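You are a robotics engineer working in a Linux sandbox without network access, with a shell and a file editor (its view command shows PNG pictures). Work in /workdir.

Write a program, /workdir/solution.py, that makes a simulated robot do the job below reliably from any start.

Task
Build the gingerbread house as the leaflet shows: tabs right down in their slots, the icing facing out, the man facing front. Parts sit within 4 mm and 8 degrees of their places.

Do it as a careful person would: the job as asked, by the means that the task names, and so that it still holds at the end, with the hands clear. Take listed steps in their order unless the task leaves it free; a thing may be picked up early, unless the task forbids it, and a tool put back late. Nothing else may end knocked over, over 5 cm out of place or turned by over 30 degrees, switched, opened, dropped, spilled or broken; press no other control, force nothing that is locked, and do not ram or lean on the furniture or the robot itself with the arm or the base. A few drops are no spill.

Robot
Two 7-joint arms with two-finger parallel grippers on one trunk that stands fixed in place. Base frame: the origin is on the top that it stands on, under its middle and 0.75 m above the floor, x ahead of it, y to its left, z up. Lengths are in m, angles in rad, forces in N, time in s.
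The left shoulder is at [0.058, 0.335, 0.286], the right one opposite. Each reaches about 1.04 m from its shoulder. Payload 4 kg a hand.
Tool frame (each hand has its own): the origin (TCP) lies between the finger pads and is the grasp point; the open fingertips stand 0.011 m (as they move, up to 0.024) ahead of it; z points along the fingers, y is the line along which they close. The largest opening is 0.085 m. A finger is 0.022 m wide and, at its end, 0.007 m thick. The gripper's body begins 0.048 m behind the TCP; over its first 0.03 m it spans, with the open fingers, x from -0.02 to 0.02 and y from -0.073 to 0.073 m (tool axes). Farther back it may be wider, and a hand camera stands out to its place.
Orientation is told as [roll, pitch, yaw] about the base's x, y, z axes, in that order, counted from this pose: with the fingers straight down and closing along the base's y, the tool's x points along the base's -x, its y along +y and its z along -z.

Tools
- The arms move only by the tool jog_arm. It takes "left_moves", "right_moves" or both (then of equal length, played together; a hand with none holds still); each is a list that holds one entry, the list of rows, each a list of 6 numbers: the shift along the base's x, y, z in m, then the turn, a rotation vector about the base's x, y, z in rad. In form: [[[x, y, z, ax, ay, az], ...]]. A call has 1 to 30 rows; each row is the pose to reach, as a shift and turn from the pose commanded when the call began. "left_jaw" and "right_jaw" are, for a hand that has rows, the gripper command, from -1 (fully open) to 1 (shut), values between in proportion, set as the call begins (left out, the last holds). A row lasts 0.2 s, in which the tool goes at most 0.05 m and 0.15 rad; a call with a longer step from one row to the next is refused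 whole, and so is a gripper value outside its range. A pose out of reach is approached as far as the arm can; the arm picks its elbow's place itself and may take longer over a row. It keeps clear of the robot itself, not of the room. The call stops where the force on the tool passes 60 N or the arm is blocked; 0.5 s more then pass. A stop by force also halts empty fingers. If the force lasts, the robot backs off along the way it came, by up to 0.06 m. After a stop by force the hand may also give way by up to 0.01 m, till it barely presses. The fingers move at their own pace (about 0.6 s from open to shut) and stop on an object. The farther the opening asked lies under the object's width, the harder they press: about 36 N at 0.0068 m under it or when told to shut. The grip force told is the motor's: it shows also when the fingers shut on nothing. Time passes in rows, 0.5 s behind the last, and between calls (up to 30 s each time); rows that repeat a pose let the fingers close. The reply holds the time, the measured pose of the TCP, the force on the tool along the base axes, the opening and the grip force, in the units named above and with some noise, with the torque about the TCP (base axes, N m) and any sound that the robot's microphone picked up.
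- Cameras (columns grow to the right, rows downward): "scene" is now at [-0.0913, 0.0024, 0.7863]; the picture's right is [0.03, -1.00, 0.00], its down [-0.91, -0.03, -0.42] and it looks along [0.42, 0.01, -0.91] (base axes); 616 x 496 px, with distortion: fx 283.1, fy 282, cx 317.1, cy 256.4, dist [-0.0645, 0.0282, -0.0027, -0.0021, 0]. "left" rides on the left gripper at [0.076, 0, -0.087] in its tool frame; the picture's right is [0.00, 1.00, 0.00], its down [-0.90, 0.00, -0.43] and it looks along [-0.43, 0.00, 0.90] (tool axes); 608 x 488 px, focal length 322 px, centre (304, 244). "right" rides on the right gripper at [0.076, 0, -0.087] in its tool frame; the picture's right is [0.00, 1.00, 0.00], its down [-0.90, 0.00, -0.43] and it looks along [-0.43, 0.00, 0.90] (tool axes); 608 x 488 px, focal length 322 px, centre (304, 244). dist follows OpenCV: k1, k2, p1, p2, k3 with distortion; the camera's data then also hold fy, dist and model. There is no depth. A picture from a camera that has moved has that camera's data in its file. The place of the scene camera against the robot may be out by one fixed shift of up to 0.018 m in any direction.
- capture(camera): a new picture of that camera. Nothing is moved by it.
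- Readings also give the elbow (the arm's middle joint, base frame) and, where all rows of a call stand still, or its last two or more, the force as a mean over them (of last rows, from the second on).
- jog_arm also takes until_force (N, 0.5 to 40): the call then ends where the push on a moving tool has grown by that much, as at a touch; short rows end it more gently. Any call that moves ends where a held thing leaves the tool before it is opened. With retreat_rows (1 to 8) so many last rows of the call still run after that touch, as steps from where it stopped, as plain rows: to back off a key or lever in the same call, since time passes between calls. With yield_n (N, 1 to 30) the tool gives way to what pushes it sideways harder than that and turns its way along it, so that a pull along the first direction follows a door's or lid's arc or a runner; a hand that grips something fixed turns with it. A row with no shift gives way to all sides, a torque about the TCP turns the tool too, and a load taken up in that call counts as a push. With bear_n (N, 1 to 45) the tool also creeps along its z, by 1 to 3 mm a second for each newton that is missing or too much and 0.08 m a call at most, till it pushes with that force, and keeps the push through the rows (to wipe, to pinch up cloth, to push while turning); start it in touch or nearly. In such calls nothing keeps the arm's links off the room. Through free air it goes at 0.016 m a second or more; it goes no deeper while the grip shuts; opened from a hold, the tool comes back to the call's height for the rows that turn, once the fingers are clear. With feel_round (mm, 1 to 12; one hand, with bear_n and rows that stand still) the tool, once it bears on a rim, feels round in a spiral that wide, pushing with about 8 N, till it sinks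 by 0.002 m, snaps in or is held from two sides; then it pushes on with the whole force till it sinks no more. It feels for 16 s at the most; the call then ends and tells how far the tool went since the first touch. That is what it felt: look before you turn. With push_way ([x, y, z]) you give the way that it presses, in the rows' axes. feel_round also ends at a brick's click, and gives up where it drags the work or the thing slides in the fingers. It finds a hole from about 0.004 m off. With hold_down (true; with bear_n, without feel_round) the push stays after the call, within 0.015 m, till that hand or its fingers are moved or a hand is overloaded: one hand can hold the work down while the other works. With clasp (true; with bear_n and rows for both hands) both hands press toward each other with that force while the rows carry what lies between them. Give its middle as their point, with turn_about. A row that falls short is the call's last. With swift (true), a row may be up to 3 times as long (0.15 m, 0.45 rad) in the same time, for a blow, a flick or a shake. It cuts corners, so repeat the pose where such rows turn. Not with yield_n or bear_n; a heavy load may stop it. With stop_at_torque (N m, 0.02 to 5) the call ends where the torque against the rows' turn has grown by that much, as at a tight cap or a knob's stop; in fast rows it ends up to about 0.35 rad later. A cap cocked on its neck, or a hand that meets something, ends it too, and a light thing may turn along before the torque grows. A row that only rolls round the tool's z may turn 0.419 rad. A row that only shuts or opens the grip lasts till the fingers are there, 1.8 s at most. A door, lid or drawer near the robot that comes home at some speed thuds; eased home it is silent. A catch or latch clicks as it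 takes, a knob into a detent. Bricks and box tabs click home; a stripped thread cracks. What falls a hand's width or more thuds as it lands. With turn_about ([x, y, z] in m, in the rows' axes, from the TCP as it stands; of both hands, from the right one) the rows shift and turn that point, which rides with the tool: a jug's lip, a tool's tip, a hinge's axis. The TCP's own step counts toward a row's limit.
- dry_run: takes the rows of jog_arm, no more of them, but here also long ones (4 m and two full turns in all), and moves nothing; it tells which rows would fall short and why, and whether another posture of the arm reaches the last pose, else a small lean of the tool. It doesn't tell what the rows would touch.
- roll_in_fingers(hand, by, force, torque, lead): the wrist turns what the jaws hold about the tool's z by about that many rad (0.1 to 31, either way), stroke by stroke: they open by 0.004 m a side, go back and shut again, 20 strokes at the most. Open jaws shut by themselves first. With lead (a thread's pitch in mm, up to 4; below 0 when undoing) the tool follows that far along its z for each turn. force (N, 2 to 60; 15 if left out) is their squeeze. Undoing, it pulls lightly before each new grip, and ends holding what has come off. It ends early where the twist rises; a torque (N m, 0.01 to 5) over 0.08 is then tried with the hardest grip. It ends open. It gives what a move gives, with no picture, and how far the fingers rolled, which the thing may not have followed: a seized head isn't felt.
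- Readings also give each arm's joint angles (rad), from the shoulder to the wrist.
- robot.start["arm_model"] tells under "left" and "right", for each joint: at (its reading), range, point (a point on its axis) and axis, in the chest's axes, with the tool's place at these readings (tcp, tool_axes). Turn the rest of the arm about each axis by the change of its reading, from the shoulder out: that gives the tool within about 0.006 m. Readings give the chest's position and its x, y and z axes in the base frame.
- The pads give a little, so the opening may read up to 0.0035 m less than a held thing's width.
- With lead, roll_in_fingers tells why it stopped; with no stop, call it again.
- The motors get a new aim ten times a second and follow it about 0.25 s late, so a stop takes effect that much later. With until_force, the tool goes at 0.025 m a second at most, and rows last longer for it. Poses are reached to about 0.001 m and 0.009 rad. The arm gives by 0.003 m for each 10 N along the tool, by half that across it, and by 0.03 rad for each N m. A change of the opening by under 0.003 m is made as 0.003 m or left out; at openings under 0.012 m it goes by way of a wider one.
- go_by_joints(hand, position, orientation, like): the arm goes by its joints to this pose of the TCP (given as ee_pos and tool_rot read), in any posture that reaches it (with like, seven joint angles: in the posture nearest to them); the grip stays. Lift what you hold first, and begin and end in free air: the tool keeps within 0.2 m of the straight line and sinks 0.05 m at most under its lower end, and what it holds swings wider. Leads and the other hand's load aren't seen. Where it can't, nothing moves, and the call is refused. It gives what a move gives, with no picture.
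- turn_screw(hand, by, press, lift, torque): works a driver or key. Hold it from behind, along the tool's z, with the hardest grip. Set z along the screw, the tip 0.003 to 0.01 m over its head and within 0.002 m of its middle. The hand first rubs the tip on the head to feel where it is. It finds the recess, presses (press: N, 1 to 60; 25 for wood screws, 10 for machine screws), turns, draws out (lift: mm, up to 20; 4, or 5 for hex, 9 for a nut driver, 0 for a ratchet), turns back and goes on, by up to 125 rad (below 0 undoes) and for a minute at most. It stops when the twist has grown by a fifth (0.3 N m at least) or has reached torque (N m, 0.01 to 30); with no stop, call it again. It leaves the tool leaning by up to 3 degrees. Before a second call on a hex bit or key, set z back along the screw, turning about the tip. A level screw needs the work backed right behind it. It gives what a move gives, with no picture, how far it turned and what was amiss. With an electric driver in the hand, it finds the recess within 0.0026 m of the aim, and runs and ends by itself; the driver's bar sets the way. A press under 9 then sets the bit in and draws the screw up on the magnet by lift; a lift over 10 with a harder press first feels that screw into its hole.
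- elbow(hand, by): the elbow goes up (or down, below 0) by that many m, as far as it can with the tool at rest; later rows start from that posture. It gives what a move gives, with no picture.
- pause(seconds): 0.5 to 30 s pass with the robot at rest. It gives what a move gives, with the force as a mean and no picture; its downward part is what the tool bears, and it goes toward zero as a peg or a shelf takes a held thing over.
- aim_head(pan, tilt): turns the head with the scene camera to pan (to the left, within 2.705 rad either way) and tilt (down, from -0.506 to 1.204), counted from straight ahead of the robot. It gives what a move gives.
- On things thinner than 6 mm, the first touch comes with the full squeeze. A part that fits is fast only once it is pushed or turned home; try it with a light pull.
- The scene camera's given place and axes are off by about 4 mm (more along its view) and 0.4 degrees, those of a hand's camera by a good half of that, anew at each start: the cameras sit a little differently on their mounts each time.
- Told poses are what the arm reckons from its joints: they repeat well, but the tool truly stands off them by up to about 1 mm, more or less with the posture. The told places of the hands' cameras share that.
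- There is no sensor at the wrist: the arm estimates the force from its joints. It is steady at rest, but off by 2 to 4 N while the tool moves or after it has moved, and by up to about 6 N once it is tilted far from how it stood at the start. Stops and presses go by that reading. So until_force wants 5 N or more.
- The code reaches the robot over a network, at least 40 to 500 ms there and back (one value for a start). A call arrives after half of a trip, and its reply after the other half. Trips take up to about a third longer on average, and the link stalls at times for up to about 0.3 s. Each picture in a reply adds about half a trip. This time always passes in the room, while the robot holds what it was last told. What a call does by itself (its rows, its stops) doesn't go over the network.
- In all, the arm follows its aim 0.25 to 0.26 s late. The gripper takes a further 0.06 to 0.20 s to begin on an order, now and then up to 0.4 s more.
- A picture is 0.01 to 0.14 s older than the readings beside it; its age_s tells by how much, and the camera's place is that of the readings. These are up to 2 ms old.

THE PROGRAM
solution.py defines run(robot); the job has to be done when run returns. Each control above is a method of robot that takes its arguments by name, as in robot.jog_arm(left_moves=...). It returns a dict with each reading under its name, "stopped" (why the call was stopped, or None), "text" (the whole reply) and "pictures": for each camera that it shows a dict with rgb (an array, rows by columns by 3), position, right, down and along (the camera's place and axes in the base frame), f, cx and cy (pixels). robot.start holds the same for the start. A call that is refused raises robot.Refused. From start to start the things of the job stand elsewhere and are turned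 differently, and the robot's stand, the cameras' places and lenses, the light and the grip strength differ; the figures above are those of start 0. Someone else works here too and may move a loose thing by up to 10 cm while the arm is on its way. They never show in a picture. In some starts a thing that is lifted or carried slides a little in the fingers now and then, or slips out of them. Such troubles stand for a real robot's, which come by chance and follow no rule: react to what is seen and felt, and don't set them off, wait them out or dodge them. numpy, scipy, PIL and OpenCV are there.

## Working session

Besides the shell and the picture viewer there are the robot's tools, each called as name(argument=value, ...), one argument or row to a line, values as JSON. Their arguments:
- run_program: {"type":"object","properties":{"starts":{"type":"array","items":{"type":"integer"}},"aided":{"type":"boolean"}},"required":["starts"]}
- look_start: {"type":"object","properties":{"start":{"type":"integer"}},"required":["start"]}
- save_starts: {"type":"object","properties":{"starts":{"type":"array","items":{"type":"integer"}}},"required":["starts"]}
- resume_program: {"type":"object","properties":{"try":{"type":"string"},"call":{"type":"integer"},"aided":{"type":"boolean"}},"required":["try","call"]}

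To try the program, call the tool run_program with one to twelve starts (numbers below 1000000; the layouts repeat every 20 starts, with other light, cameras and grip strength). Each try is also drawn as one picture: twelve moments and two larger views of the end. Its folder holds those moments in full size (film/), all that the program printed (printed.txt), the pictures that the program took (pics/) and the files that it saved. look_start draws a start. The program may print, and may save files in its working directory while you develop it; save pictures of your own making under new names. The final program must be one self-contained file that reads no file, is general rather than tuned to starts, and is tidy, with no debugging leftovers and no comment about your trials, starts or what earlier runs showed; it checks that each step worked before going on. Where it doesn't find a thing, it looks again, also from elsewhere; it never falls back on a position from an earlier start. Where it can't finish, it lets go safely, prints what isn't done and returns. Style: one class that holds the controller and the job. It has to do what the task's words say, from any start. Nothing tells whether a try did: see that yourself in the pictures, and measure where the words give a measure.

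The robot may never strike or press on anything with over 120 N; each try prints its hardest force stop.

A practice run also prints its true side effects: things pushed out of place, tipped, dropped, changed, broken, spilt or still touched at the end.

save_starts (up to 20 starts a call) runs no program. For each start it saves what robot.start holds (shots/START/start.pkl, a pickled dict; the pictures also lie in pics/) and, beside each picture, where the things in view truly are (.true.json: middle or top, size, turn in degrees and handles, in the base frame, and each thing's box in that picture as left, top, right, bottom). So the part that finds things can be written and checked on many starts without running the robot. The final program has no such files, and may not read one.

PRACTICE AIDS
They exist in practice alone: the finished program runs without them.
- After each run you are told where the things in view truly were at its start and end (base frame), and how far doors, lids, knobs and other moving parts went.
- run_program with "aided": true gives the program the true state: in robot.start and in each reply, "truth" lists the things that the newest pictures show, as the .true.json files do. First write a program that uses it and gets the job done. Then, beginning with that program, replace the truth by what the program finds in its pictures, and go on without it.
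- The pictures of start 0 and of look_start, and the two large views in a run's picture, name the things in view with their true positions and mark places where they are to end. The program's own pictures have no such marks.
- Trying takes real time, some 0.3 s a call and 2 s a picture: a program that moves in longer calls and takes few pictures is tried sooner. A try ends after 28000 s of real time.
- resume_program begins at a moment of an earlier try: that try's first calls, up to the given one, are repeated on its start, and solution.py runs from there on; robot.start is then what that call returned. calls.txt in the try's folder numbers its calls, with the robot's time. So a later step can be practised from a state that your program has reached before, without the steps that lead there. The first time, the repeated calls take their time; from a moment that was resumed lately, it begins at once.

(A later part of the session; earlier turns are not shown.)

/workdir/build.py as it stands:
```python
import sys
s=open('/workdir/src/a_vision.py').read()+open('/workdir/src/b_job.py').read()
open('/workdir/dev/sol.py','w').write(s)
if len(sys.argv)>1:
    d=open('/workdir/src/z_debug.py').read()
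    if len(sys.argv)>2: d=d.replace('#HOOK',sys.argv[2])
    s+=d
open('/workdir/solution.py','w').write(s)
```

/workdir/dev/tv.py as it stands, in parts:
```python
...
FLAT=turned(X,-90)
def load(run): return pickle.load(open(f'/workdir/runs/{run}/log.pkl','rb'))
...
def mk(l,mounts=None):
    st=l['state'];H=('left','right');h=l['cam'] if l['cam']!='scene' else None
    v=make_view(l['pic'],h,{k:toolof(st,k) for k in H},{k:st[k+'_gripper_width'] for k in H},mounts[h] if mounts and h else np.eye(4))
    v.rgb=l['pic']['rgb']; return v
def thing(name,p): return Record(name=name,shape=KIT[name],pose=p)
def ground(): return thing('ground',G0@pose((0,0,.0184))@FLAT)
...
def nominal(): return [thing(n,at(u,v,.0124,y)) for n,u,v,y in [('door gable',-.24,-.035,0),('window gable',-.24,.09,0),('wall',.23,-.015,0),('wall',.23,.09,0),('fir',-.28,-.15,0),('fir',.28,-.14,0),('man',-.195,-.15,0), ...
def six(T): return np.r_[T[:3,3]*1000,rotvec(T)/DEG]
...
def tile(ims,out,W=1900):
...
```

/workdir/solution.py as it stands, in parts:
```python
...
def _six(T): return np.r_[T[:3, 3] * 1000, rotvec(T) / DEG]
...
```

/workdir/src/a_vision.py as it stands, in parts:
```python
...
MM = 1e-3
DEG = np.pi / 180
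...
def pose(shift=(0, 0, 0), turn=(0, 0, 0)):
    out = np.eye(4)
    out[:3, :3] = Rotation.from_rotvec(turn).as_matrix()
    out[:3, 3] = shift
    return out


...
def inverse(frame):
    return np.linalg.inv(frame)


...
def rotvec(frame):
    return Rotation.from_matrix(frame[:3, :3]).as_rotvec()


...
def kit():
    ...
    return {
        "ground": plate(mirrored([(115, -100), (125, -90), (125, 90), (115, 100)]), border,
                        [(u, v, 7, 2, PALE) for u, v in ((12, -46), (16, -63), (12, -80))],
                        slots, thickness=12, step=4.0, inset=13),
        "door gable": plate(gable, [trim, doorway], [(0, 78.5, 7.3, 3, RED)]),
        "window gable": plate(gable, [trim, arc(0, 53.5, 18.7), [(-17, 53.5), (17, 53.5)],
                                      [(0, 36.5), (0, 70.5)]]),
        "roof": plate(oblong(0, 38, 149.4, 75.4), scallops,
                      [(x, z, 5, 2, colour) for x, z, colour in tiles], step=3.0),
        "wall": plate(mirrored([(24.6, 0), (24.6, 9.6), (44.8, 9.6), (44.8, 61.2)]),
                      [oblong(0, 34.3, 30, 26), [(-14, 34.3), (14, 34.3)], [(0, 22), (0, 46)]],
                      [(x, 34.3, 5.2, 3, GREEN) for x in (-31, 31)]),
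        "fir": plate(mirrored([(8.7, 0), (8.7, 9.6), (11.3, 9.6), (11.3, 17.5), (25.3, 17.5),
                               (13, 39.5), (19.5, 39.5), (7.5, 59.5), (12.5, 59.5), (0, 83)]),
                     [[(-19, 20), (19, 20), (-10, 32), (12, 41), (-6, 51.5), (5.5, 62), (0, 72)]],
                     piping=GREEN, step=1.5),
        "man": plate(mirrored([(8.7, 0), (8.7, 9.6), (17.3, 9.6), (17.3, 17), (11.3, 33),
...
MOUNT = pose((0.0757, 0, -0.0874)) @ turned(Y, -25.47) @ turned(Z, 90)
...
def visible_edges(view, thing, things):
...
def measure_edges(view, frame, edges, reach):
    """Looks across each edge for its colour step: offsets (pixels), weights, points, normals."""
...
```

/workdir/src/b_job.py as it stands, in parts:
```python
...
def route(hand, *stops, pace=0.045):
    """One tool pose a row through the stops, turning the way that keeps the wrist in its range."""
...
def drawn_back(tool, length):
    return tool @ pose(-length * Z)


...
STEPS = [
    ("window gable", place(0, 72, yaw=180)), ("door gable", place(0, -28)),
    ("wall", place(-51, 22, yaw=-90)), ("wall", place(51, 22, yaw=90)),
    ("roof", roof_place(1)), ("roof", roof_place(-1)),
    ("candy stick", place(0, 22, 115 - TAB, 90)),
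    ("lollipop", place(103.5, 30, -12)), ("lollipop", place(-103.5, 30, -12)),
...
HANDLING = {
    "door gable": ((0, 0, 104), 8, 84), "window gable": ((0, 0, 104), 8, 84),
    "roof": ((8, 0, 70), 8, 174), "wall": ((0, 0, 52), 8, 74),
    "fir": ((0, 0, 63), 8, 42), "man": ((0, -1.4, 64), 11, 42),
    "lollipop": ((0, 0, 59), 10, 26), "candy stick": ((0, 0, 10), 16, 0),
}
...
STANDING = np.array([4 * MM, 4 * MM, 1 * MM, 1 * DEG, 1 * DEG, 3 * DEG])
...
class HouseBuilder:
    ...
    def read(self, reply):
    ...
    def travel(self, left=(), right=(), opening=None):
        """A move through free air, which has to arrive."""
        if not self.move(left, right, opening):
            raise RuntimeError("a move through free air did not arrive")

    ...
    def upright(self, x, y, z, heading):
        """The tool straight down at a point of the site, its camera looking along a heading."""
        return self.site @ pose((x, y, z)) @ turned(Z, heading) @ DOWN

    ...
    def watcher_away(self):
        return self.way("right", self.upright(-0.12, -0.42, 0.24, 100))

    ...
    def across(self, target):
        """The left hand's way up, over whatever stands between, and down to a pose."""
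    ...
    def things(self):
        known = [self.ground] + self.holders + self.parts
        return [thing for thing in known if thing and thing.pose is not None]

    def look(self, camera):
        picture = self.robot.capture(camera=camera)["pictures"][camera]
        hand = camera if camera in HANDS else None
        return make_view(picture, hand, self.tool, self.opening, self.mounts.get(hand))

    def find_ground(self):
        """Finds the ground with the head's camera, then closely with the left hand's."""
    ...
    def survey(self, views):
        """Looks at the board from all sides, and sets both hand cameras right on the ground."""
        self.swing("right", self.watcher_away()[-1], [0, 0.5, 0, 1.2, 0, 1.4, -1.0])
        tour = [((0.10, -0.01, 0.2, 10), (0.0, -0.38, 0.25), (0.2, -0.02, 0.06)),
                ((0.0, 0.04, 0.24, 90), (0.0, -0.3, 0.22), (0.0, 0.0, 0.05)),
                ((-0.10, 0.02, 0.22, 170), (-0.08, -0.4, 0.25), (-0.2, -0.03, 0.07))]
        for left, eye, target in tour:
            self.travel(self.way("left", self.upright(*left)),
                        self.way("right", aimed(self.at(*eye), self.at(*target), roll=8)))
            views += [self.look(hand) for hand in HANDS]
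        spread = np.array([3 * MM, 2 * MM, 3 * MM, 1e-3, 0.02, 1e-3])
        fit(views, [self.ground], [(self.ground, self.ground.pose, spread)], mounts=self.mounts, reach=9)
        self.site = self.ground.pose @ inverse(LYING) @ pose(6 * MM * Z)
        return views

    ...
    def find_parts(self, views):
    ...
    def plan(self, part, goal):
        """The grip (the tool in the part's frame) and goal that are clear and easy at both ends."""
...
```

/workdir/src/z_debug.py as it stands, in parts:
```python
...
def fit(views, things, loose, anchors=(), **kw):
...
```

```bash
cd /workdir; for r in 006_start8 006_start10 006_start12 008_start8; do echo == $r; cut -c1-150 runs/$r/printed.txt | grep -v "^ *$" | head -70; done | cut -c1-150 | head -230
```

```text
== 006_start8
window 8.0:8.3/0N 7.5:7.9/4N 7.0:7.9/2N 6.5:7.6/6N 6.0:5.9/25N 5.5:6.3/1N 5.0:5.9/5N
door 8.0:7.9/0N 7.5:7.9/0N 7.0:7.6/4N 6.5:5.9/25N 6.0:6.3/1N 5.5:5.9/5N 5.0:5.0/35N 4.5:5.0/6N 4.0:4.3/36N
wall1 8.0:7.9/1N 7.5:7.9/0N 7.0:7.6/5N 6.5:7.3/25N 6.0:6.9/28N 5.5:6.9/31N 5.0:6.3/32N 4.5:6.9/9N 4.0:6.3/34N 3.5:6.3/34N 3.0:5.9/38N
wall2 8.0:7.9/0N 7.5:7.9/0N 7.0:7.6/4N 6.5:7.3/26N 6.0:6.9/29N 5.5:6.9/30N 5.0:6.9/32N
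fir 8.0:7.9/0N 7.5:7.9/0N 7.0:7.6/5N 6.5:6.9/26N 6.0:6.3/30N 5.5:6.3/32N 5.0:6.3/34N
lolli 10.0:9.9/1N 9.0:9.6/5N 8.0:8.9/20N 7.0:9.2/9N 6.0:8.9/12N 5.0:7.9/25N
man 10.0:10.9/3N 9.0:10.6/17N 8.0:10.6/20N 7.0:10.6/18N 6.0:10.6/22N 5.0:9.9/21N 4.0:9.6/24N
roof 10.0:9.9/1N 9.0:9.9/5N 8.0:9.6/8N 7.0:9.2/23N 6.0:9.2/23N 5.0:8.9/26N
== 006_start10
window 8.0:8.0/0N 7.5:8.3/0N 7.0:7.7/4N 6.5:6.7/24N 6.0:6.7/27N 5.5:6.4/29N 5.0:6.4/30N
door 8.0:8.0/1N 7.5:8.0/0N 7.0:7.7/5N 6.5:6.7/24N 6.0:6.4/27N 5.5:6.4/30N 5.0:6.1/31N 4.5:6.4/7N 4.0:5.8/34N
wall1 8.0:8.0/0N 7.5:8.0/0N 7.0:7.7/4N 6.5:6.1/23N 6.0:6.4/1N 5.5:6.4/4N 5.0:6.4/6N 4.5:6.4/6N 4.0:4.8/32N 3.5:4.8/33N 3.0:4.8/33N
wall2 8.0:8.0/0N 7.5:8.0/0N 7.0:7.7/4N 6.5:6.7/23N 6.0:7.0/3N 5.5:6.1/28N 5.0:6.1/31N
fir 8.0:8.0/0N 7.5:8.0/0N 7.0:7.7/4N 6.5:6.7/24N 6.0:7.0/4N 5.5:6.4/28N 5.0:6.1/30N
lolli 10.0:9.9/0N 9.0:9.6/5N 8.0:9.3/19N 7.0:9.3/20N 6.0:9.3/24N 5.0:9.3/23N
man 10.0:10.9/2N 9.0:10.2/16N 8.0:10.2/16N 7.0:10.2/18N 6.0:9.9/20N 5.0:9.3/20N 4.0:8.3/21N
roof 10.0:9.9/0N 9.0:9.6/4N 8.0:9.6/8N 7.0:9.0/19N 6.0:8.3/22N 5.0:8.0/25N
== 006_start12
window 8.0:7.9/0N 7.5:7.9/0N 7.0:7.6/6N 6.5:6.9/26N 6.0:6.9/3N 5.5:6.9/4N 5.0:5.9/32N
door 8.0:7.9/0N 7.5:7.9/0N 7.0:7.6/5N 6.5:6.9/27N 6.0:6.3/30N 5.5:6.3/32N 5.0:6.3/34N 4.5:6.3/8N 4.0:6.3/7N
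wall1 8.0:8.3/0N 7.5:7.6/4N 7.0:7.9/2N 6.5:6.9/3N 6.0:6.9/4N 5.5:6.9/5N 5.0:6.9/6N 4.5:6.9/5N 4.0:5.9/33N 3.5:5.6/37N 3.0:5.9/14N
wall2 8.0:7.9/0N 7.5:7.9/0N 7.0:7.6/5N 6.5:6.9/25N 6.0:7.3/3N 5.5:6.3/30N 5.0:6.3/32N
fir 8.0:7.9/0N 7.5:7.9/0N 7.0:7.6/5N 6.5:7.3/27N 6.0:6.9/29N 5.5:6.9/30N 5.0:6.9/32N
lolli 10.0:9.9/0N 9.0:9.6/5N 8.0:9.2/20N 7.0:9.6/8N 6.0:9.6/10N 5.0:8.9/24N
man 10.0:10.9/2N 9.0:10.9/5N 8.0:10.6/11N 7.0:10.6/14N 6.0:10.6/16N 5.0:9.6/20N 4.0:8.9/24N
roof 10.0:10.6/1N 9.0:9.9/4N 8.0:9.6/7N 7.0:9.6/10N 6.0:9.2/22N 5.0:9.2/16N
== 008_start8
t: 6.4
left_ee_pos: [0.4198, 0.1876, 0.3569]
left_tool_rot: [0.0, 0.0, 0.0]
left_ft_force: [-0.1, 0.0, 0.1]
left_ft_torque: [0.0, -0.01, 0.0]
left_gripper_width: 0.0851
left_grasp_force: 0.2
left_joint angles: [-0.045, 0.216, -0.534, 1.485, 0.11, 1.47, 2.653]
left_elbow: [0.1469, 0.3401, 0.6969]
right_ee_pos: [0.548, -0.159, 0.3]
right_tool_rot: [0.0, 0.002, 2.356]
right_ft_force: [-0.6, -1.7, -0.1]
right_ft_torque: [0.25, -0.04, 0.16]
right_gripper_width: 0.0851
right_grasp_force: 0.2
right_joint angles: [0.047, 0.567, -0.534, 1.185, 0.279, 1.459, -1.326]
right_elbow: [0.283, -0.3262, 0.643]
chest position: [0.0001, -0.0, 0.2859]
chest axes: [[1.0, 0.0, 0.0], [0.0, 1.0, 0.0], [0.0, 0.0, 1.0]]
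head pan, tilt: [-0.028, 1.084]
wall grip None [ 0.2299 -0.0155  0.0871] [-0.002, 0.004, 0.787] F [0.0, -0.1, 0.0] w 0.0076 4.2 []
wall grip None [ 0.2299 -0.0155  0.087 ] [-0.002, 0.004, 0.787] F [0.0, 0.0, 0.0] w 0.0079 2.3 []
wall grip None [ 0.2299 -0.0155  0.087 ] [-0.002, 0.004, 0.787] F [0.1, -0.1, -0.1] w 0.0079 1.6 []
SHORT right None 0.0064 0.004 ['right hand out of reach, approached as far as the arm can: row 7 (row 7: joint 6 at its end (1 is at the shoulder); sh
back None [ 0.2301 -0.0148  0.088 ] [0.004, -0.004, 0.785] F [0.8, 0.7, -1.3] w 0.0079 1.1 []
fir grip None [ 0.2799 -0.1401  0.1001] [0.0, 0.002, 0.785] F [1.1, 0.1, -0.1] w 0.0079 1.1 []
fir grip None [ 0.2799 -0.1401  0.1   ] [0.0, 0.002, 0.785] F [1.1, 0.2, -0.1] w 0.0079 0.2 []
fir grip None [ 0.2799 -0.1401  0.1   ] [0.0, 0.002, 0.785] F [1.1, 0.1, -0.2] w 0.0079 0.1 []
back None [ 0.2801 -0.1399  0.1008] [-0.002, 0.0, 0.786] F [1.2, 0.5, -0.2] w 0.0079 0.0 []
lolli grip None [ 0.1949 -0.1399  0.0896] [-0.002, 0.0, 0.786] F [0.5, 0.1, -0.8] w 0.0096 4.8 []
lolli grip None [ 0.1949 -0.1399  0.0896] [-0.002, 0.0, 0.786] F [0.5, 0.1, -0.7] w 0.0096 3.3 []
lolli grip None [ 0.1949 -0.1398  0.0895] [-0.002, 0.0, 0.786] F [0.5, 0.1, -0.6] w 0.0096 2.7 []
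back None [ 0.1949 -0.1401  0.0905] [0.0, -0.002, 0.784] F [0.6, -0.4, 0.1] w 0.0096 2.3 []
man grip None [-0.195  -0.1499  0.1   ] [0.0, -0.002, 0.784] F [0.9, 0.0, 0.3] w 0.0109 4.3 []
man grip None [-0.195  -0.1499  0.0999] [0.0, -0.002, 0.784] F [0.8, 0.1, 0.2] w 0.0109 4.8 []
man grip None [-0.195  -0.1499  0.0999] [0.0, -0.002, 0.784] F [0.9, 0.0, 0.2] w 0.0109 5.3 []
back None [-0.1948 -0.1501  0.1008] [0.0, 0.0, 0.789] F [0.7, 0.2, -0.3] w 0.0109 4.9 []
roof grip None [0.3651 0.0247 0.098 ] [0.002, 0.003, 2.358] F [0.3, 0.1, -1.0] w 0.0099 1.9 []
roof grip None [0.3651 0.0248 0.098 ] [0.002, 0.003, 2.358] F [0.4, 0.1, -0.6] w 0.0099 1.0 []
roof grip None [0.3651 0.0248 0.0979] [0.002, 0.003, 2.36] F [0.5, 0.1, -0.4] w 0.0096 5.4 []
back None [0.3649 0.0247 0.0982] [-0.001, 0.0, 2.36] F [0.0, 0.0, -1.2] w 0.0096 5.4 []
door grip None [-0.2396 -0.035   0.134 ] [-0.002, 0.002, 0.785] F [0.9, 0.3, -0.5] w 0.0076 2.6 []
door grip None [-0.2396 -0.035   0.134 ] [-0.002, 0.002, 0.785] F [0.9, 0.2, -0.5] w 0.0079 1.1 []
door grip None [-0.2396 -0.035   0.1339] [-0.002, 0.002, 0.785] F [1.0, 0.2, -0.6] w 0.0079 1.1 []
back None [-0.24   -0.035   0.1346] [0.001, 0.0, 0.783] F [1.3, -0.1, 0.2] w 0.0079 1.3 []
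```

```bash
cd /workdir/dev; cat > t5.py <<'E'
from tv import *
L=load('009_start108')
ims=[]
for i in (48,26,17):
    im=L[i]['pic']['rgb'][::-1,::-1,::-1]
    ims.append(cv2.resize(im[0:330,204:404],None,fx=3,fy=3,interpolation=cv2.INTER_CUBIC))
tile(ims,'/workdir/m0.png')
E
python3 t5.py
```

```text
(no output)
```

View /workdir/m0.png

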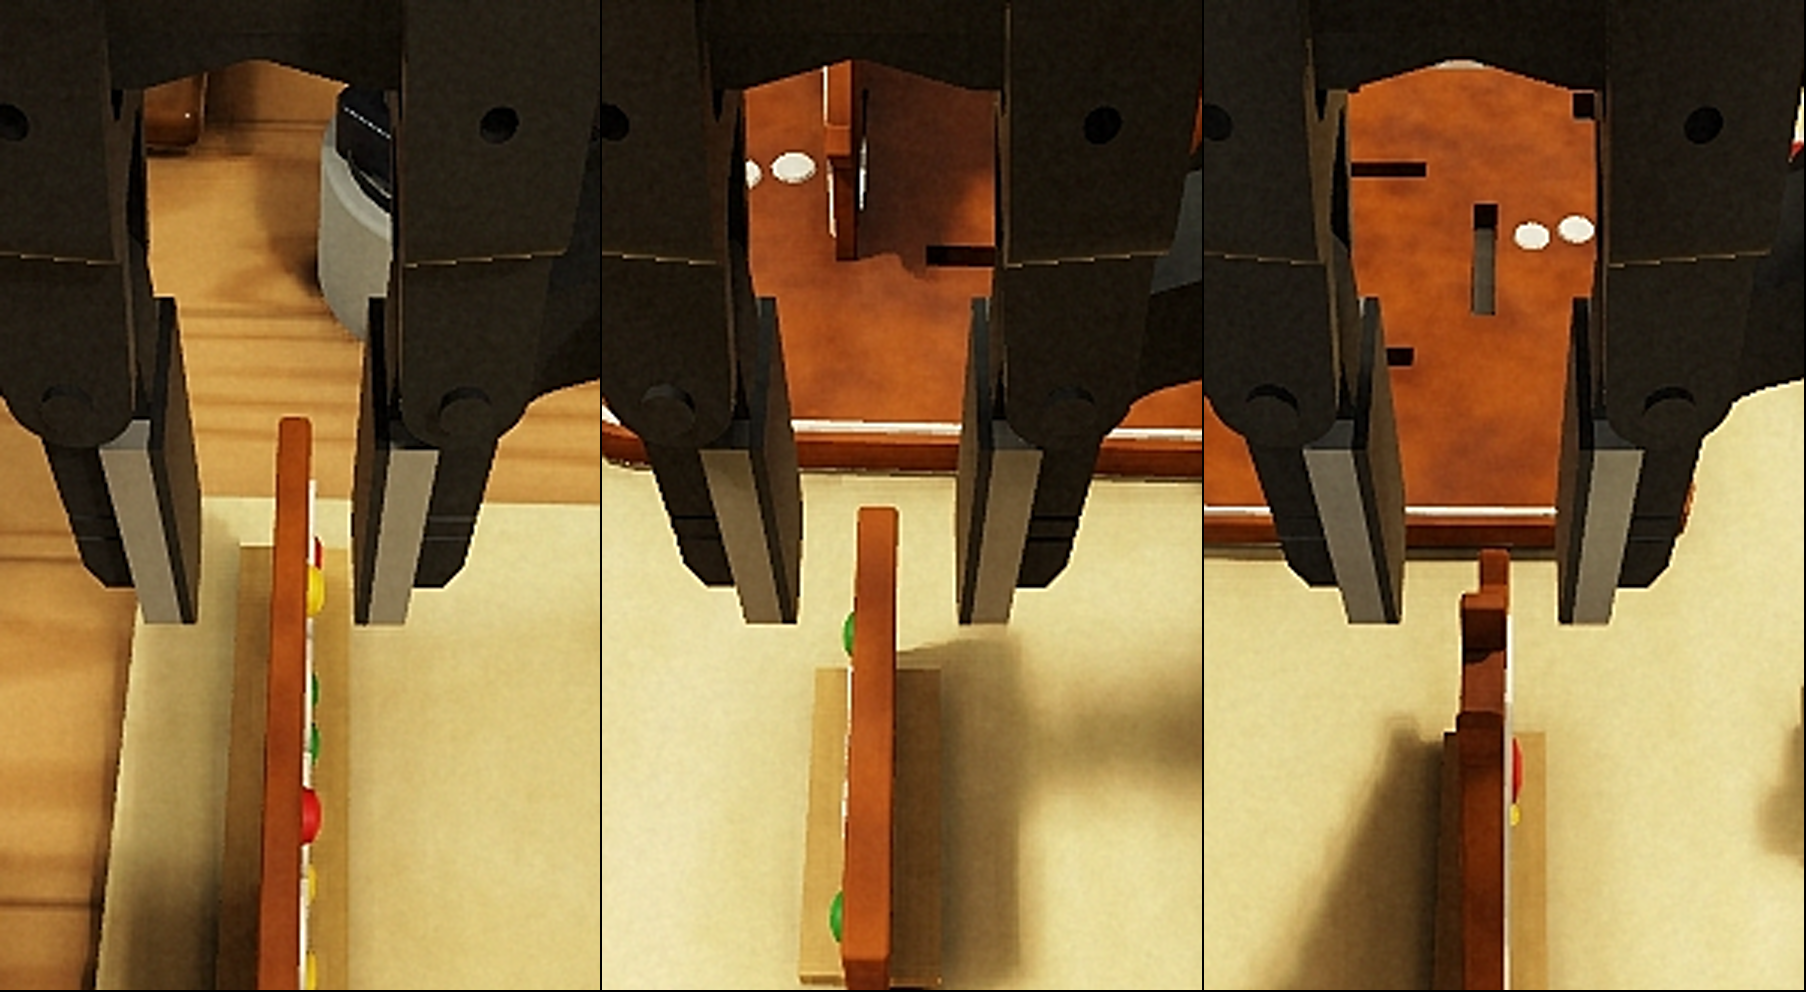

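```bash
cd /workdir/dev; cat > t6.py <<'E'
from tv import *
L=load('009_start108')
views=[mk(L[i]) for i in range(1,8)]
g=ground(); mounts={h:np.eye(4) for h in ('left','right')}
for it in range(4):
    for v in views: v.camera=v.tool@mounts[v.hand]@MOUNT
    fit(views,[g],[(g,g.pose,np.array([3*MM,2*MM,3*MM,1e-3,.02,1e-3]))],mounts=mounts,reach=9 if it<2 else 4)
pickle.dump((mounts,g.pose),open('cal108.pkl','wb'))
site=g.pose@inverse(FLAT)@pose(6*MM*Z)
def width(i,name,guess):
    v=mk(L[i],mounts)
    t=thing(name,guess)
    fit([v],[t],[(t,t.pose,np.array([1*MM,2*MM,.1*MM,.3*DEG,.1*DEG,1*DEG]))],wobble=(1e-5,1e-5))
    e=visible_edges(v,t,[t]); f,tr,P,n=measure_edges(v,inverse(v.camera)@t.pose,e,4)
    top=(e[:,2]>t.shape.high[2]-1*MM) if name!='door gable' else e[:,2]>.06
    for side in (-1,1):
        m=top&(e[:,1]*side>0.003)&(tr>.2)
        print(name,side,m.sum(),np.median(f[m]*P[m,2]/v.lens[0,0]*1000),six(inverse(site)@t.pose))
N=nominal()
width(48,'roof',N[7].pose); width(26,'wall',N[2].pose); width(37,'wall',N[3].pose); width(17,'door gable',N[0].pose)
for t in N:
    fit(views,N+[g],[(t,t.pose,np.array([4*MM,4*MM,1*MM,1*DEG,1*DEG,3*DEG]))],wobble=(1e-5,1e-5),reach=4)
    print(t.name,'%.2f'%t.match,t.edges,six(inverse(site)@t.pose))
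E
python3 t6.py
```

```text
roof -1 48 -1.368949855208876 [-380.63   25.64  -12.15    0.03    0.04   90.14]
roof 1 48 -0.027523608010123747 [-380.63   25.64  -12.15    0.03    0.04   90.14]
wall -1 42 -0.013759111509271432 [229.13 -14.99 -12.69   0.05   0.05   0.15]
wall 1 43 -0.599916045096217 [229.13 -14.99 -12.69   0.05   0.05   0.15]
wall -1 0 nan [230.    89.78 -12.7    0.31   0.05   0.39]
wall 1 44 -0.05836112111176551 [230.    89.78 -12.7    0.31   0.05   0.39]
door gable -1 11 0.018141280521663427 [-240.92  -35.17  -12.26   -0.07    0.05   -0.01]
door gable 1 51 -0.4805264347649501 [-240.92  -35.17  -12.26   -0.07    0.05   -0.01]
door gable 0.77 1079.0 [-240.02  -35.14  -12.35   -0.06    0.02    0.04]
window gable 0.78 1509.0 [-239.93   89.77  -11.86    0.06    0.11   -0.06]
wall 0.75 718.0 [230.26 -14.27 -13.01   0.93   0.09   0.6 ]
wall 0.69 964.0 [229.74  90.33 -12.82   0.57   0.38   0.54]
fir 0.56 219.0 [-280.71 -148.69  -12.96    0.68    0.55   -2.85]
fir 0.48 143.0 [ 281.21 -138.7   -12.98    0.38    0.23    3.03]
man 0.63 372.0 [-195.02 -150.14  -13.12   -0.71    0.14   -0.02]
roof 0.67 831.0 [-380.67   24.58  -14.35    0.4     0.6    90.33]
roof 0.66 957.0 [364.78  24.62 -14.1    0.08  -0.23 -90.29]
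lollipop 0.40 147.0 [ 194.64 -140.07  -13.81   -0.09    0.44    1.87]
lollipop 0.31 41.0 [ 358.69 -140.9   -12.94    0.08   -0.      0.07]
numpy/_core/fromnumeric.py:3860: RuntimeWarning: Mean of empty slice.
  return _methods._mean(a, axis=axis, dtype=dtype,
numpy/_core/_methods.py:144: RuntimeWarning: invalid value encountered in scalar divide
  ret = ret.dtype.type(ret / rcount)
```

```bash
cd /workdir; python3 - <<'E'
import re
s=open('src/a_vision.py').read()
s=s.replace("""[(x, z, 5, 2, colour) for x, z, colour in tiles], step=3.0),""","""[(x, z, 5, 3, colour) for x, z, colour in tiles], thickness=7, step=3.0),""")
open('src/a_vision.py','w').write(s)
s=open('src/b_job.py').read()
s=s.replace("""        fit(views, [self.ground], [(self.ground, self.ground.pose, spread)], mounts=self.mounts, reach=9)
""","""        for reach in (12, 9, 6, 4):
            for view in views:
                view.camera = view.tool @ self.mounts[view.hand] @ MOUNT
            fit(views, [self.ground], [(self.ground, self.ground.pose, spread)], mounts=self.mounts, reach=reach)
""")
s=s.replace("""((0.10, -0.01, 0.2, 10), (0.0, -0.38, 0.25), (0.2, -0.02, 0.06)),""","""((0.10, -0.01, 0.2, 10), (-0.04, -0.34, 0.25), (0.18, -0.02, 0.06)),""")
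s=s.replace("""((-0.10, 0.02, 0.22, 170), (-0.08, -0.4, 0.25), (-0.2, -0.03, 0.07))]""","""((-0.10, 0.02, 0.22, 170), (-0.14, -0.36, 0.27), (-0.17, -0.04, 0.05))]""")
open('src/b_job.py','w').write(s)
E
cat > dev/hook1.py <<'E'
def experiment(B):
    B.find_parts(B.survey(B.find_ground()))
    print('mounts', _six(B.mounts['left']), _six(B.mounts['right']))
    B.travel(right=B.watcher_away())
    R = B.robot.r
    cmd = [None]
    def go(target, pace=0.045, hold=1, tag='', **kw):
        if cmd[0] is None: cmd[0] = B.tool['left'].copy()
        path = route('left', cmd[0], target, pace=pace) + [target] * hold
        rows = [np.r_[t[:3, 3] - cmd[0][:3, 3], rotvec(t @ inverse(cmd[0]))].tolist() for t in path]
        rep = B.read(R.jog_arm(left_moves=[rows], **kw)); cmd[0] = target
        e = np.r_[(B.tool['left'][:3, 3] - target[:3, 3]) @ B.site[:3, :3] * 1000, rotvec(B.tool['left'] @ inverse(target)) @ B.site[:3, :3] / DEG]
        print(tag, rep['t'], len(rows), 'err', e, 'F', rep['left_ft_force'], 'w', rep['left_gripper_width'], rep['left_grasp_force'], rep['stopped'] or '')
    P = B.upright(0, 0.0, 0.13, 180)
    S = lambda x, y, z: pose(B.site[:3, :3] @ np.array([x, y, z]) * MM) @ P
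    go(P, tag='arrive'); go(P, tag='still')
    for d in [(0,0,-5),(0.5,0,-5),(1,0,-5),(1.5,0,-5),(1,0,-5),(0.5,0,-5),(0,0,-5),(0,1,-5),(0,2,-5),(0,0,-5),(0,0,-5)]:
        go(S(*d), tag=str(d))
    for k in range(5): go(S(0,0,-8-3*k), pace=0.0031, hold=0, tag='down3')
    go(S(0,0,20), tag='up'); go(S(0,0,-20), pace=0.003, tag='slowdown')
    go(S(0,0,20), tag='up'); go(S(0,0,-20), pace=0.01, tag='down')
    go(S(0,0,20), tag='up'); go(S(0,0,-20), pace=0.003, tag='slowdownU', until_force=10)
    go(S(100,0,20), tag='right'); go(S(0,0,0), tag='back'); go(S(0,0,0), tag='still')
    go(S(-100,0,20), tag='left'); go(S(0,0,0), tag='back', hold=4)
    go(S(0,-100,20), tag='front'); go(S(0,0,0), tag='back'); go(S(0,0,-20), pace=0.003, tag='slowdown')
    jaw = lambda w: float(1 - 2 * w / 85)
    for part, asks in [(p, a) for p, a in zip([p for p in B.parts if p.name == 'roof'], [(6.9, 6.6, 6.3, 6.0), (6.75, 6.45, 6.15, 5.9)])] + \
            [(p, (15.5, 15, 14.6, 14.2, 13)) for p in B.parts if p.name == 'candy stick'] + [(p, (7.3, 7.15, 7.0, 6.85, 6.7)) for p in B.parts if p.name == 'wall'][:1]:
        grip, rolled, goal, gaps = B.plan(part, B.site @ [g for n, g in STEPS if n == part.name][0])
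        w = HANDLING[part.name][1]
        B.travel(B.across(drawn_back(part.pose @ rolled @ grip, 0.055)), opening=(w + 14) * MM); cmd[0] = None
        fit([B.look("left")], B.things(), [(part, part.pose, STANDING * (0.5, 1, 0.5, 0.5, 0.5, 0.5))], wobble=(1e-5, 1e-5))
        target = part.pose @ rolled @ grip
        go(target, pace=0.01, tag=part.name)
        for ask in asks:
            go(target, hold=2, tag='ask %.2f' % ask, left_jaw=jaw(ask))
            if B.squeeze > 15: B.look('left')
            go(target, hold=0, tag='   open', left_jaw=jaw(w + 6))
        go(drawn_back(target, 0.06), pace=0.02)
E
python3 build.py debug "_B.build = lambda: experiment(_B)"; cat dev/hook1.py >> solution.py
```

```text
(no output)
```

run_program(
  starts=[108,107,104],
  aided=true,
)

```text
start 108: the program ran to its end; ended at 187 s after 101 calls; force stops 0; side effects: none; picture: runs/010_start108/film.png
truly, at the start (base frame, m): door gable middle [0.263, -0.143, 0.076], turned 45.0 degrees; window gable middle [0.173, -0.053, 0.076], turned 45.0 degrees; gingerbread wall middle [0.581, 0.204, 0.043], turned 45.0 degrees; gingerbread wall middle [0.507, 0.278, 0.043], turned 45.0 degrees; gingerbread fir middle [0.315, -0.251, 0.054], turned 45.0 degrees; gingerbread fir middle [0.704, 0.152, 0.054], turned 45.0 degrees; gingerbread man middle [0.376, -0.192, 0.05], turned 45.0 degrees; gingerbread roof middle [0.121, -0.197, 0.05], turned 135.0 degrees; gingerbread roof middle [0.646, 0.328, 0.05], turned -45.0 degrees; candy stick middle [0.524, -0.057, 0.02], turned 45.0 degrees; lollipop middle [0.643, 0.092, 0.049], turned 45.0 degrees; lollipop middle [0.76, 0.209, 0.049], turned 45.0 degrees; gingerbread leaflet middle [0.23,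 0.237, 0.133], turned 45.0 degrees; gingerbread ground middle [0.407, 0.053, 0.019], turned 45.0 degrees; gingerbread work board middle [0.435, 0.032, 0.013], turned 45.0 degrees
truly, at the end (base frame, m): door gable middle [0.263, -0.143, 0.076], turned 45.0 degrees; window gable middle [0.173, -0.053, 0.076], turned 45.0 degrees; gingerbread wall middle [0.581, 0.204, 0.043], turned 45.0 degrees; gingerbread wall middle [0.507, 0.278, 0.043], turned 45.0 degrees; gingerbread fir middle [0.315, -0.251, 0.054], turned 45.0 degrees; gingerbread fir middle [0.704, 0.152, 0.054], turned 45.0 degrees; gingerbread man middle [0.376, -0.192, 0.05], turned 45.0 degrees; gingerbread roof middle [0.121, -0.197, 0.05], turned 135.0 degrees; gingerbread roof middle [0.646, 0.328, 0.05], turned -45.0 degrees; candy stick middle [0.524, -0.057, 0.02], turned 45.0 degrees; lollipop middle [0.643, 0.092, 0.049], turned 45.0 degrees; gingerbread ground middle [0.407, 0.053, 0.019], turned 45.0 degrees; gingerbread work board middle [0.435, 0.032, 0.013], turned 45.0 degrees; gingerbread leaflet middle [0.23, 0.237, 0.133], turned 45.0 degrees
truly, parts that move: spinner lid turns from 0 (shut) to 100 (open) degrees: -0 at the start, -0 to -0 on the way, -0 at the end; spinner basket turns from 0 (shut) to 360 (open) degrees: -0 at the start, -0 to -0 on the way, -0 at the end; coffee mill crank turns from 0 (shut) to 360 (open) degrees: -0 at the start, -0 to -0 on the way, -0 at the end
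7 -0.05] at [   4.73 -159.9   -14.25    0.02    0.03    0.03]
candy stick 148.3 7 err [ 0.59  0.22  0.21  0.06 -0.35  0.04] F [2.0, -1.4, 2.6] w 0.0304 0.1 
ask 15.50 149.9 3 err [ 0.38 -0.14  0.41  0.06 -0.35  0.04] F [2.0, -2.1, 1.8] w 0.0155 0.4 
   open 151.2 1 err [ 0.38 -0.14  0.41  0.06 -0.47  0.04] F [2.2, -2.1, 1.9] w 0.0217 0.1 
ask 15.00 152.9 3 err [ 0.38 -0.14  0.31  0.11 -0.35  0.1 ] F [2.2, -2.1, 1.8] w 0.0155 2.2 
   open 154.1 1 err [ 0.38 -0.14  0.31  0.11 -0.35  0.1 ] F [2.2, -2.1, 1.9] w 0.0223 0.0 
ask 14.60 156.0 3 err [ 0.38 -0.14  0.31  0.11 -0.35  0.1 ] F [2.3, -2.0, 1.7] w 0.0155 3.3 
   open 157.5 1 err [ 0.38 -0.14  0.31  0.11 -0.35  0.1 ] F [2.2, -2.1, 1.8] w 0.022 0.0 
ask 14.20 159.1 3 err [ 0.38 -0.14  0.31  0.11 -0.35  0.1 ] F [2.2, -2.1, 1.8] w 0.0155 3.4 
   open 160.3 1 err [ 0.38 -0.14  0.31  0.11 -0.35  0.1 ] F [2.3, -2.1, 1.9] w 0.022 0.1 
ask 13.00 162.0 3 err [ 0.38 -0.14  0.31  0.11 -0.35  0.1 ] F [2.3, -2.1, 1.9] w 0.0155 7.5 
   open 163.2 1 err [ 0.38 -0.14  0.31  0.11 -0.35  0.1 ] F [2.3, -2.2, 1.8] w 0.022 0.0 
 164.9 4 err [ 0.45 -0.22  0.61  0.06 -0.47  0.04] F [1.0, 0.2, 0.2] w 0.022 0.1 
plan wall [  0.    0.   69.5   0.    0.  180. ] gaps [36.   35.77]
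23 167.6 jog 9  [230.5 -16.3 111.2] F [0.4, -0.5, -0.2] w 0.022 0.1 
  fit 21 [11] wall m 0.77/111 moved [-1.22 -0.26 -0.23 -0.36 -0.09 -0.79] at [229.03 -14.52 -13.13   0.57   0.01  -0.22]
wall 170.3 7 err [-0.02 -0.49  0.84 -0.03 -0.05  0.24] F [0.5, -1.3, 1.6] w 0.022 0.1 
ask 7.30 172.0 3 err [ 0.05 -0.42  1.14 -0.03 -0.05  0.24] F [0.5, -1.3, 1.7] w 0.0081 0.2 
   open 173.2 1 err [ 0.05 -0.42  1.04 -0.03 -0.05  0.24] F [0.4, -1.3, 1.5] w 0.0139 0.1 
ask 7.15 174.8 3 err [ 0.05 -0.42  1.04 -0.03 -0.05  0.24] F [0.5, -1.2, 1.6] w 0.0077 5.2 
   open 176.0 1 err [ 0.05 -0.42  1.04 -0.03 -0.05  0.24] F [0.4, -1.2, 1.6] w 0.0143 0.0 
ask 7.00 177.7 3 err [-0.02 -0.49  1.04 -0.03 -0.05  0.24] F [0.6, -1.3, 1.5] w 0.0081 3.0 
   open 179.0 1 err [-0.02 -0.49  1.04 -0.03 -0.05  0.24] F [0.4, -1.3, 1.6] w 0.0136 0.0 
ask 6.85 180.6 3 err [ 0.05 -0.56  1.04 -0.03 -0.05  0.24] F [0.5, -1.4, 1.6] w 0.0081 2.2 
   open 181.8 1 err [ 0.05 -0.56  1.04 -0.03 -0.05  0.24] F [0.5, -1.4, 1.7] w 0.0136 0.0 
ask 6.70 183.7 3 err [ 0.05 -0.56  0.94 -0.03 -0.05  0.24] F [0.4, -1.2, 1.6] w 0.0071 27.6 
   open 185.4 1 err [ 0.05 -0.56  0.94 -0.03 -0.05  0.24] F [0.3, -1.2, 1.6] w 0.0143 0.1 
 187.0 4 err [-0.27 -0.08  0.75 -0.03 -0.16  0.24] F [0.8, -2.2, 0.4] w 0.0143 0.0

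start 107: the program ran to its end; ended at 185 s after 101 calls; force stops 0; side effects: none; picture: runs/010_start107/film.png
truly, at the start (base frame, m): door gable middle [0.298, -0.107, 0.076], turned 45.0 degrees; window gable middle [0.209, -0.018, 0.076], turned 45.0 degrees; gingerbread wall middle [0.616, 0.239, 0.043], turned 45.0 degrees; gingerbread wall middle [0.542, 0.314, 0.043], turned 45.0 degrees; gingerbread fir middle [0.35, -0.216, 0.054], turned 45.0 degrees; gingerbread fir middle [0.739, 0.187, 0.054], turned 45.0 degrees; gingerbread man middle [0.411, -0.157, 0.05], turned 45.0 degrees; gingerbread roof middle [0.157, -0.162, 0.05], turned 135.0 degrees; gingerbread roof middle [0.681, 0.363, 0.05], turned -45.0 degrees; candy stick middle [0.604, -0.02, 0.02], turned -150.0 degrees; lollipop middle [0.679, 0.127, 0.049], turned 45.0 degrees; lollipop middle [0.796, 0.244, 0.049], turned 45.0 degrees; gingerbread leaflet middle [0.265, 0.272, 0.133], turned 45.0 degrees; gingerbread ground middle [0.442, 0.088, 0.019], turned 45.0 degrees; gingerbread work board middle [0.47, 0.067, 0.013], turned 45.0 degrees; spinner lid middle [0.539, 0.685, 0.156], turned to -0.0 degrees (shut 0.0, open 100.0)
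truly, at the end (base frame, m): door gable middle [0.298, -0.107, 0.076], turned 45.0 degrees; window gable middle [0.209, -0.018, 0.076], turned 45.0 degrees; gingerbread wall middle [0.616, 0.239, 0.043], turned 45.0 degrees; gingerbread wall middle [0.542, 0.314, 0.043], turned 45.0 degrees; gingerbread fir middle [0.35, -0.216, 0.054], turned 45.0 degrees; gingerbread fir middle [0.739, 0.187, 0.054], turned 45.0 degrees; gingerbread man middle [0.411, -0.157, 0.05], turned 45.0 degrees; gingerbread roof middle [0.157, -0.161, 0.05], turned 135.0 degrees; gingerbread roof middle [0.681, 0.363, 0.05], turned -45.0 degrees; candy stick middle [0.603, -0.02, 0.02], turned -150.0 degrees; lollipop middle [0.679, 0.127, 0.049], turned 45.0 degrees; gingerbread ground middle [0.442, 0.088, 0.019], turned 45.0 degrees; gingerbread work board middle [0.47, 0.067, 0.013], turned 45.0 degrees; gingerbread leaflet middle [0.265, 0.272, 0.133], turned 45.0 degrees
truly, parts that move: spinner lid turns from 0 (shut) to 100 (open) degrees: -0 at the start, -0 to -0 on the way, -0 at the end; spinner basket turns from 0 (shut) to 360 (open) degrees: -0 at the start, -0 to -0 on the way, -0 at the end; coffee mill crank turns from 0 (shut) to 360 (open) degrees: -0 at the start, -0 to -0 on the way, -0 at the end
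k m 0.13/41 moved [ 1.96 -0.01 -0.01  0.    0.04 -0.2 ] at [  36.52 -191.11  -14.17   -0.15    0.02  165.16]
candy stick 145.9 7 err [0.07 0.59 2.45 0.14 0.16 0.25] F [0.9, -2.7, 3.2] w 0.0299 0.2 
ask 15.50 147.5 3 err [0.21 0.44 0.25 0.14 0.16 0.25] F [0.9, -3.8, -1.1] w 0.0159 0.5 
   open 148.9 1 err [0.28 0.37 0.55 0.14 0.16 0.25] F [0.7, -4.0, -0.8] w 0.022 0.1 
ask 15.00 150.6 3 err [0.21 0.44 0.45 0.14 0.16 0.25] F [0.7, -3.8, -0.9] w 0.0159 2.5 
   open 151.8 1 err [0.28 0.37 0.45 0.14 0.16 0.25] F [0.8, -3.7, -0.8] w 0.0215 0.0 
ask 14.60 153.6 3 err [0.28 0.37 0.45 0.14 0.16 0.25] F [0.8, -3.7, -0.8] w 0.0159 3.5 
   open 154.9 1 err [0.28 0.37 0.45 0.14 0.16 0.25] F [0.7, -3.8, -0.8] w 0.0215 0.1 
ask 14.20 156.7 3 err [0.28 0.37 0.45 0.14 0.16 0.25] F [0.9, -3.8, -0.8] w 0.0159 4.7 
   open 157.9 1 err [0.28 0.51 0.35 0.14 0.16 0.25] F [0.6, -3.7, -0.5] w 0.0223 0.1 
ask 13.00 159.5 3 err [0.35 0.44 0.45 0.14 0.16 0.25] F [0.6, -3.5, -0.5] w 0.0159 10.4 
   open 160.8 1 err [0.21 0.44 0.35 0.14 0.16 0.25] F [0.6, -3.6, -0.5] w 0.0223 0.1 
 162.4 4 err [-0.21  0.52  0.15  0.14  0.16  0.25] F [-0.1, -3.1, -0.6] w 0.0223 0.1 
plan wall [  0.    0.   69.5   0.    0.  180. ] gaps [36.   35.77]
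23 165.0 jog 9  [230.6 -16.1 111.7] F [2.3, -2.2, -1.1] w 0.0223 0.0 
  fit 21 [11] wall m 0.63/91 moved [-0.3   0.01 -0.01 -0.27 -0.14 -0.52] at [229.85 -14.34 -12.92   0.54  -0.     0.08]
wall 167.9 7 err [-0.17  0.02 -0.11 -0.05  0.09 -0.06] F [0.4, -1.1, 0.6] w 0.0223 0.1 
ask 7.30 169.7 3 err [-0.1  -0.05  0.19 -0.05  0.09 -0.06] F [0.7, -1.1, 0.9] w 0.0075 3.8 
   open 171.1 1 err [-0.1  -0.05  0.19 -0.05  0.09 -0.06] F [0.5, -1.1, 0.6] w 0.0136 0.1 
ask 7.15 172.8 3 err [-0.1  -0.05  0.19 -0.05  0.09 -0.06] F [0.5, -1.0, 0.7] w 0.0081 1.6 
   open 174.0 1 err [-0.17  0.02  0.09 -0.05  0.09 -0.06] F [0.4, -1.0, 0.6] w 0.0136 0.1 
ask 7.00 175.6 3 err [-0.1  -0.05  0.09 -0.05  0.09 -0.06] F [0.6, -1.1, 0.7] w 0.0081 1.2 
   open 176.8 1 err [-0.17  0.02 -0.01 -0.05  0.09 -0.06] F [0.5, -1.1, 0.6] w 0.0139 0.1 
ask 6.85 178.4 3 err [-0.1  -0.05 -0.01 -0.05  0.09 -0.06] F [0.5, -1.0, 0.6] w 0.0072 25.3 
   open 180.1 1 err [-0.1  -0.05 -0.01 -0.05  0.09 -0.06] F [0.5, -1.1, 0.6] w 0.0145 0.0 
ask 6.70 181.7 3 err [-0.17 -0.12 -0.11 -0.05  0.09 -0.06] F [0.6, -1.3, 0.6] w 0.0075 2.4 
   open 182.9 1 err [-0.17 -0.12 -0.11 -0.05  0.09 -0.06] F [0.5, -1.1, 0.7] w 0.0136 0.1 
 184.4 4 err [ 0.16 -0.3   0.39 -0.17 -0.02 -0.06] F [1.7, -1.1, -0.1] w 0.0136 0.0

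start 104: the program ran to its end; ended at 160 s after 102 calls; force stops 0; side effects: none; picture: runs/010_start104/film.png
truly, at the start (base frame, m): door gable middle [0.263, -0.143, 0.076], turned 45.0 degrees; window gable middle [0.173, -0.053, 0.076], turned 45.0 degrees; gingerbread wall middle [0.581, 0.204, 0.043], turned 45.0 degrees; gingerbread wall middle [0.507, 0.278, 0.043], turned 45.0 degrees; gingerbread fir middle [0.315, -0.251, 0.054], turned 45.0 degrees; gingerbread fir middle [0.704, 0.152, 0.054], turned 45.0 degrees; gingerbread man middle [0.376, -0.192, 0.05], turned 45.0 degrees; gingerbread roof middle [0.121, -0.197, 0.05], turned 135.0 degrees; gingerbread roof middle [0.646, 0.328, 0.05], turned -45.0 degrees; candy stick middle [0.566, -0.055, 0.02], turned 30.0 degrees; lollipop middle [0.643, 0.092, 0.049], turned 45.0 degrees; lollipop middle [0.76, 0.209, 0.049], turned 45.0 degrees; gingerbread ground middle [0.407, 0.053, 0.019], turned 45.0 degrees; gingerbread work board middle [0.435, 0.032, 0.013], turned 45.0 degrees; gingerbread leaflet middle [0.23, 0.237, 0.133], turned 45.0 degrees
truly, at the end (base frame, m): door gable middle [0.263, -0.143, 0.076], turned 45.0 degrees; window gable middle [0.173, -0.053, 0.076], turned 45.0 degrees; gingerbread wall middle [0.581, 0.204, 0.043], turned 45.0 degrees; gingerbread wall middle [0.507, 0.278, 0.043], turned 45.0 degrees; gingerbread fir middle [0.315, -0.251, 0.054], turned 45.0 degrees; gingerbread fir middle [0.704, 0.152, 0.054], turned 45.0 degrees; gingerbread man middle [0.376, -0.192, 0.05], turned 45.0 degrees; gingerbread roof middle [0.121, -0.197, 0.05], turned 135.0 degrees; gingerbread roof middle [0.646, 0.328, 0.05], turned -45.0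 degrees; candy stick middle [0.566, -0.055, 0.02], turned 29.0 degrees; lollipop middle [0.643, 0.092, 0.049], turned 45.0 degrees; gingerbread ground middle [0.407, 0.053, 0.019], turned 45.0 degrees; gingerbread work board middle [0.435, 0.032, 0.013], turned 45.0 degrees; gingerbread leaflet middle [0.23, 0.237, 0.133], turned 45.0 degrees
truly, parts that move: spinner lid turns from 0 (shut) to 100 (open) degrees: -0 at the start, -0 to -0 on the way, -0 at the end; spinner basket turns from 0 (shut) to 360 (open) degrees: -0 at the start, -0 to -0 on the way, -0 at the end; coffee mill crank turns from 0 (shut) to 360 (open) degrees: -0 at the start, -0 to -0 on the way, -0 at the end
0.39  0.27] at [  35.92 -188.78  -13.91   -1.6     0.19  164.29]
candy stick 127.3 7 err [-0.48 -0.05  4.49 -0.18 -0.29 -0.04] F [-2.5, 1.2, 7.3] w 0.03 1.2 
ask 15.50 128.8 3 err [ 0.16  0.58  0.69 -0.18 -0.29 -0.04] F [1.8, -0.6, 2.0] w 0.016 1.5 
   open 129.8 1 err [-0.27 -0.13  0.39 -0.29 -0.25 -0.04] F [1.3, -0.7, 1.6] w 0.0216 0.0 
ask 15.00 131.2 3 err [-0.06  0.22  0.19 -0.18 -0.29 -0.04] F [0.0, 0.1, 0.9] w 0.016 0.7 
   open 132.2 1 err [-0.27 -0.13  0.19 -0.29 -0.25 -0.16] F [1.2, -1.2, 0.2] w 0.0216 0.1 
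ask 14.60 133.6 3 err [-0.06  0.08  0.09 -0.29 -0.25 -0.16] F [0.7, -0.2, 0.6] w 0.016 3.4 
   open 135.0 1 err [-0.27 -0.41  0.09 -0.41 -0.28 -0.16] F [1.2, -1.3, -0.8] w 0.022 0.0 
ask 14.20 136.4 3 err [ 0.72  0.3   0.19 -0.41 -0.28 -0.16] F [1.2, 0.4, 0.8] w 0.016 3.4 
   open 137.4 1 err [ 0.51 -0.34  0.19 -0.52 -0.25 -0.16] F [2.0, -0.3, 0.4] w 0.022 0.1 
ask 13.00 138.8 3 err [ 0.01 -0.13 -0.11 -0.18 -0.29 -0.16] F [0.4, -0.4, -0.1] w 0.016 7.4 
   open 139.8 1 err [-0.06 -0.34 -0.11 -0.29 -0.25 -0.16] F [1.6, -1.4, 0.1] w 0.022 0.1 
 141.3 5 err [ 0.1  -0.42  0.6  -0.29 -0.25 -0.16] F [0.4, -1.2, -0.2] w 0.022 0.1 
plan wall [  0.    0.   69.5   0.    0.  180. ] gaps [36.   35.77]
23 143.8 jog 9  [231.2 -15.4 111.2] F [0.8, -1.1, 1.6] w 0.022 0.0 
  fit 21 [11] wall m 0.63/91 moved [-0.69  0.49 -0.16 -0.41 -0.05 -0.77] at [229.59 -13.66 -13.26   0.46   0.18  -0.05]
wall 145.9 7 err [-0.31 -0.15 -0.33  0.16 -0.05  0.17] F [-0.1, -1.2, 1.7] w 0.022 0.0 
ask 7.30 147.3 3 err [-0.31 -0.15 -0.33  0.16 -0.05  0.17] F [0.0, -1.2, 1.7] w 0.008 0.0 
   open 148.3 1 err [-0.31 -0.15 -0.33  0.16 -0.05  0.17] F [-0.2, -1.1, 1.7] w 0.014 0.0 
ask 7.15 149.7 3 err [-0.31 -0.15 -0.33  0.16 -0.05  0.17] F [-0.1, -1.2, 1.6] w 0.0076 3.3 
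   open 150.7 1 err [-0.31 -0.15 -0.33  0.16 -0.05  0.17] F [0.0, -1.3, 1.8] w 0.0136 0.1 
ask 7.00 152.1 3 err [-0.31 -0.15 -0.33  0.16 -0.05  0.17] F [-0.1, -1.2, 1.7] w 0.008 1.5 
   open 153.1 1 err [-0.38 -0.22 -0.33  0.16 -0.05  0.17] F [-0.1, -1.0, 1.6] w 0.0136 0.0 
ask 6.85 154.4 3 err [-0.31 -0.29 -0.33  0.16 -0.05  0.17] F [0.1, -1.3, 1.8] w 0.0072 18.6 
   open 155.6 1 err [-0.31 -0.29 -0.33  0.16 -0.17  0.17] F [0.0, -1.2, 1.6] w 0.0144 0.1 
ask 6.70 157.0 3 err [-0.31 -0.29 -0.43  0.16 -0.05  0.17] F [-0.1, -1.3, 1.7] w 0.0072 19.0 
   open 158.1 1 err [-0.31 -0.29 -0.43  0.16 -0.17  0.17] F [0.0, -1.1, 1.8] w 0.0144 0.1 
 159.7 5 err [-0.27 -0.65  0.47  0.16 -0.17  0.17] F [0.7, -0.5, 0.0] w 0.0144 0.0
```

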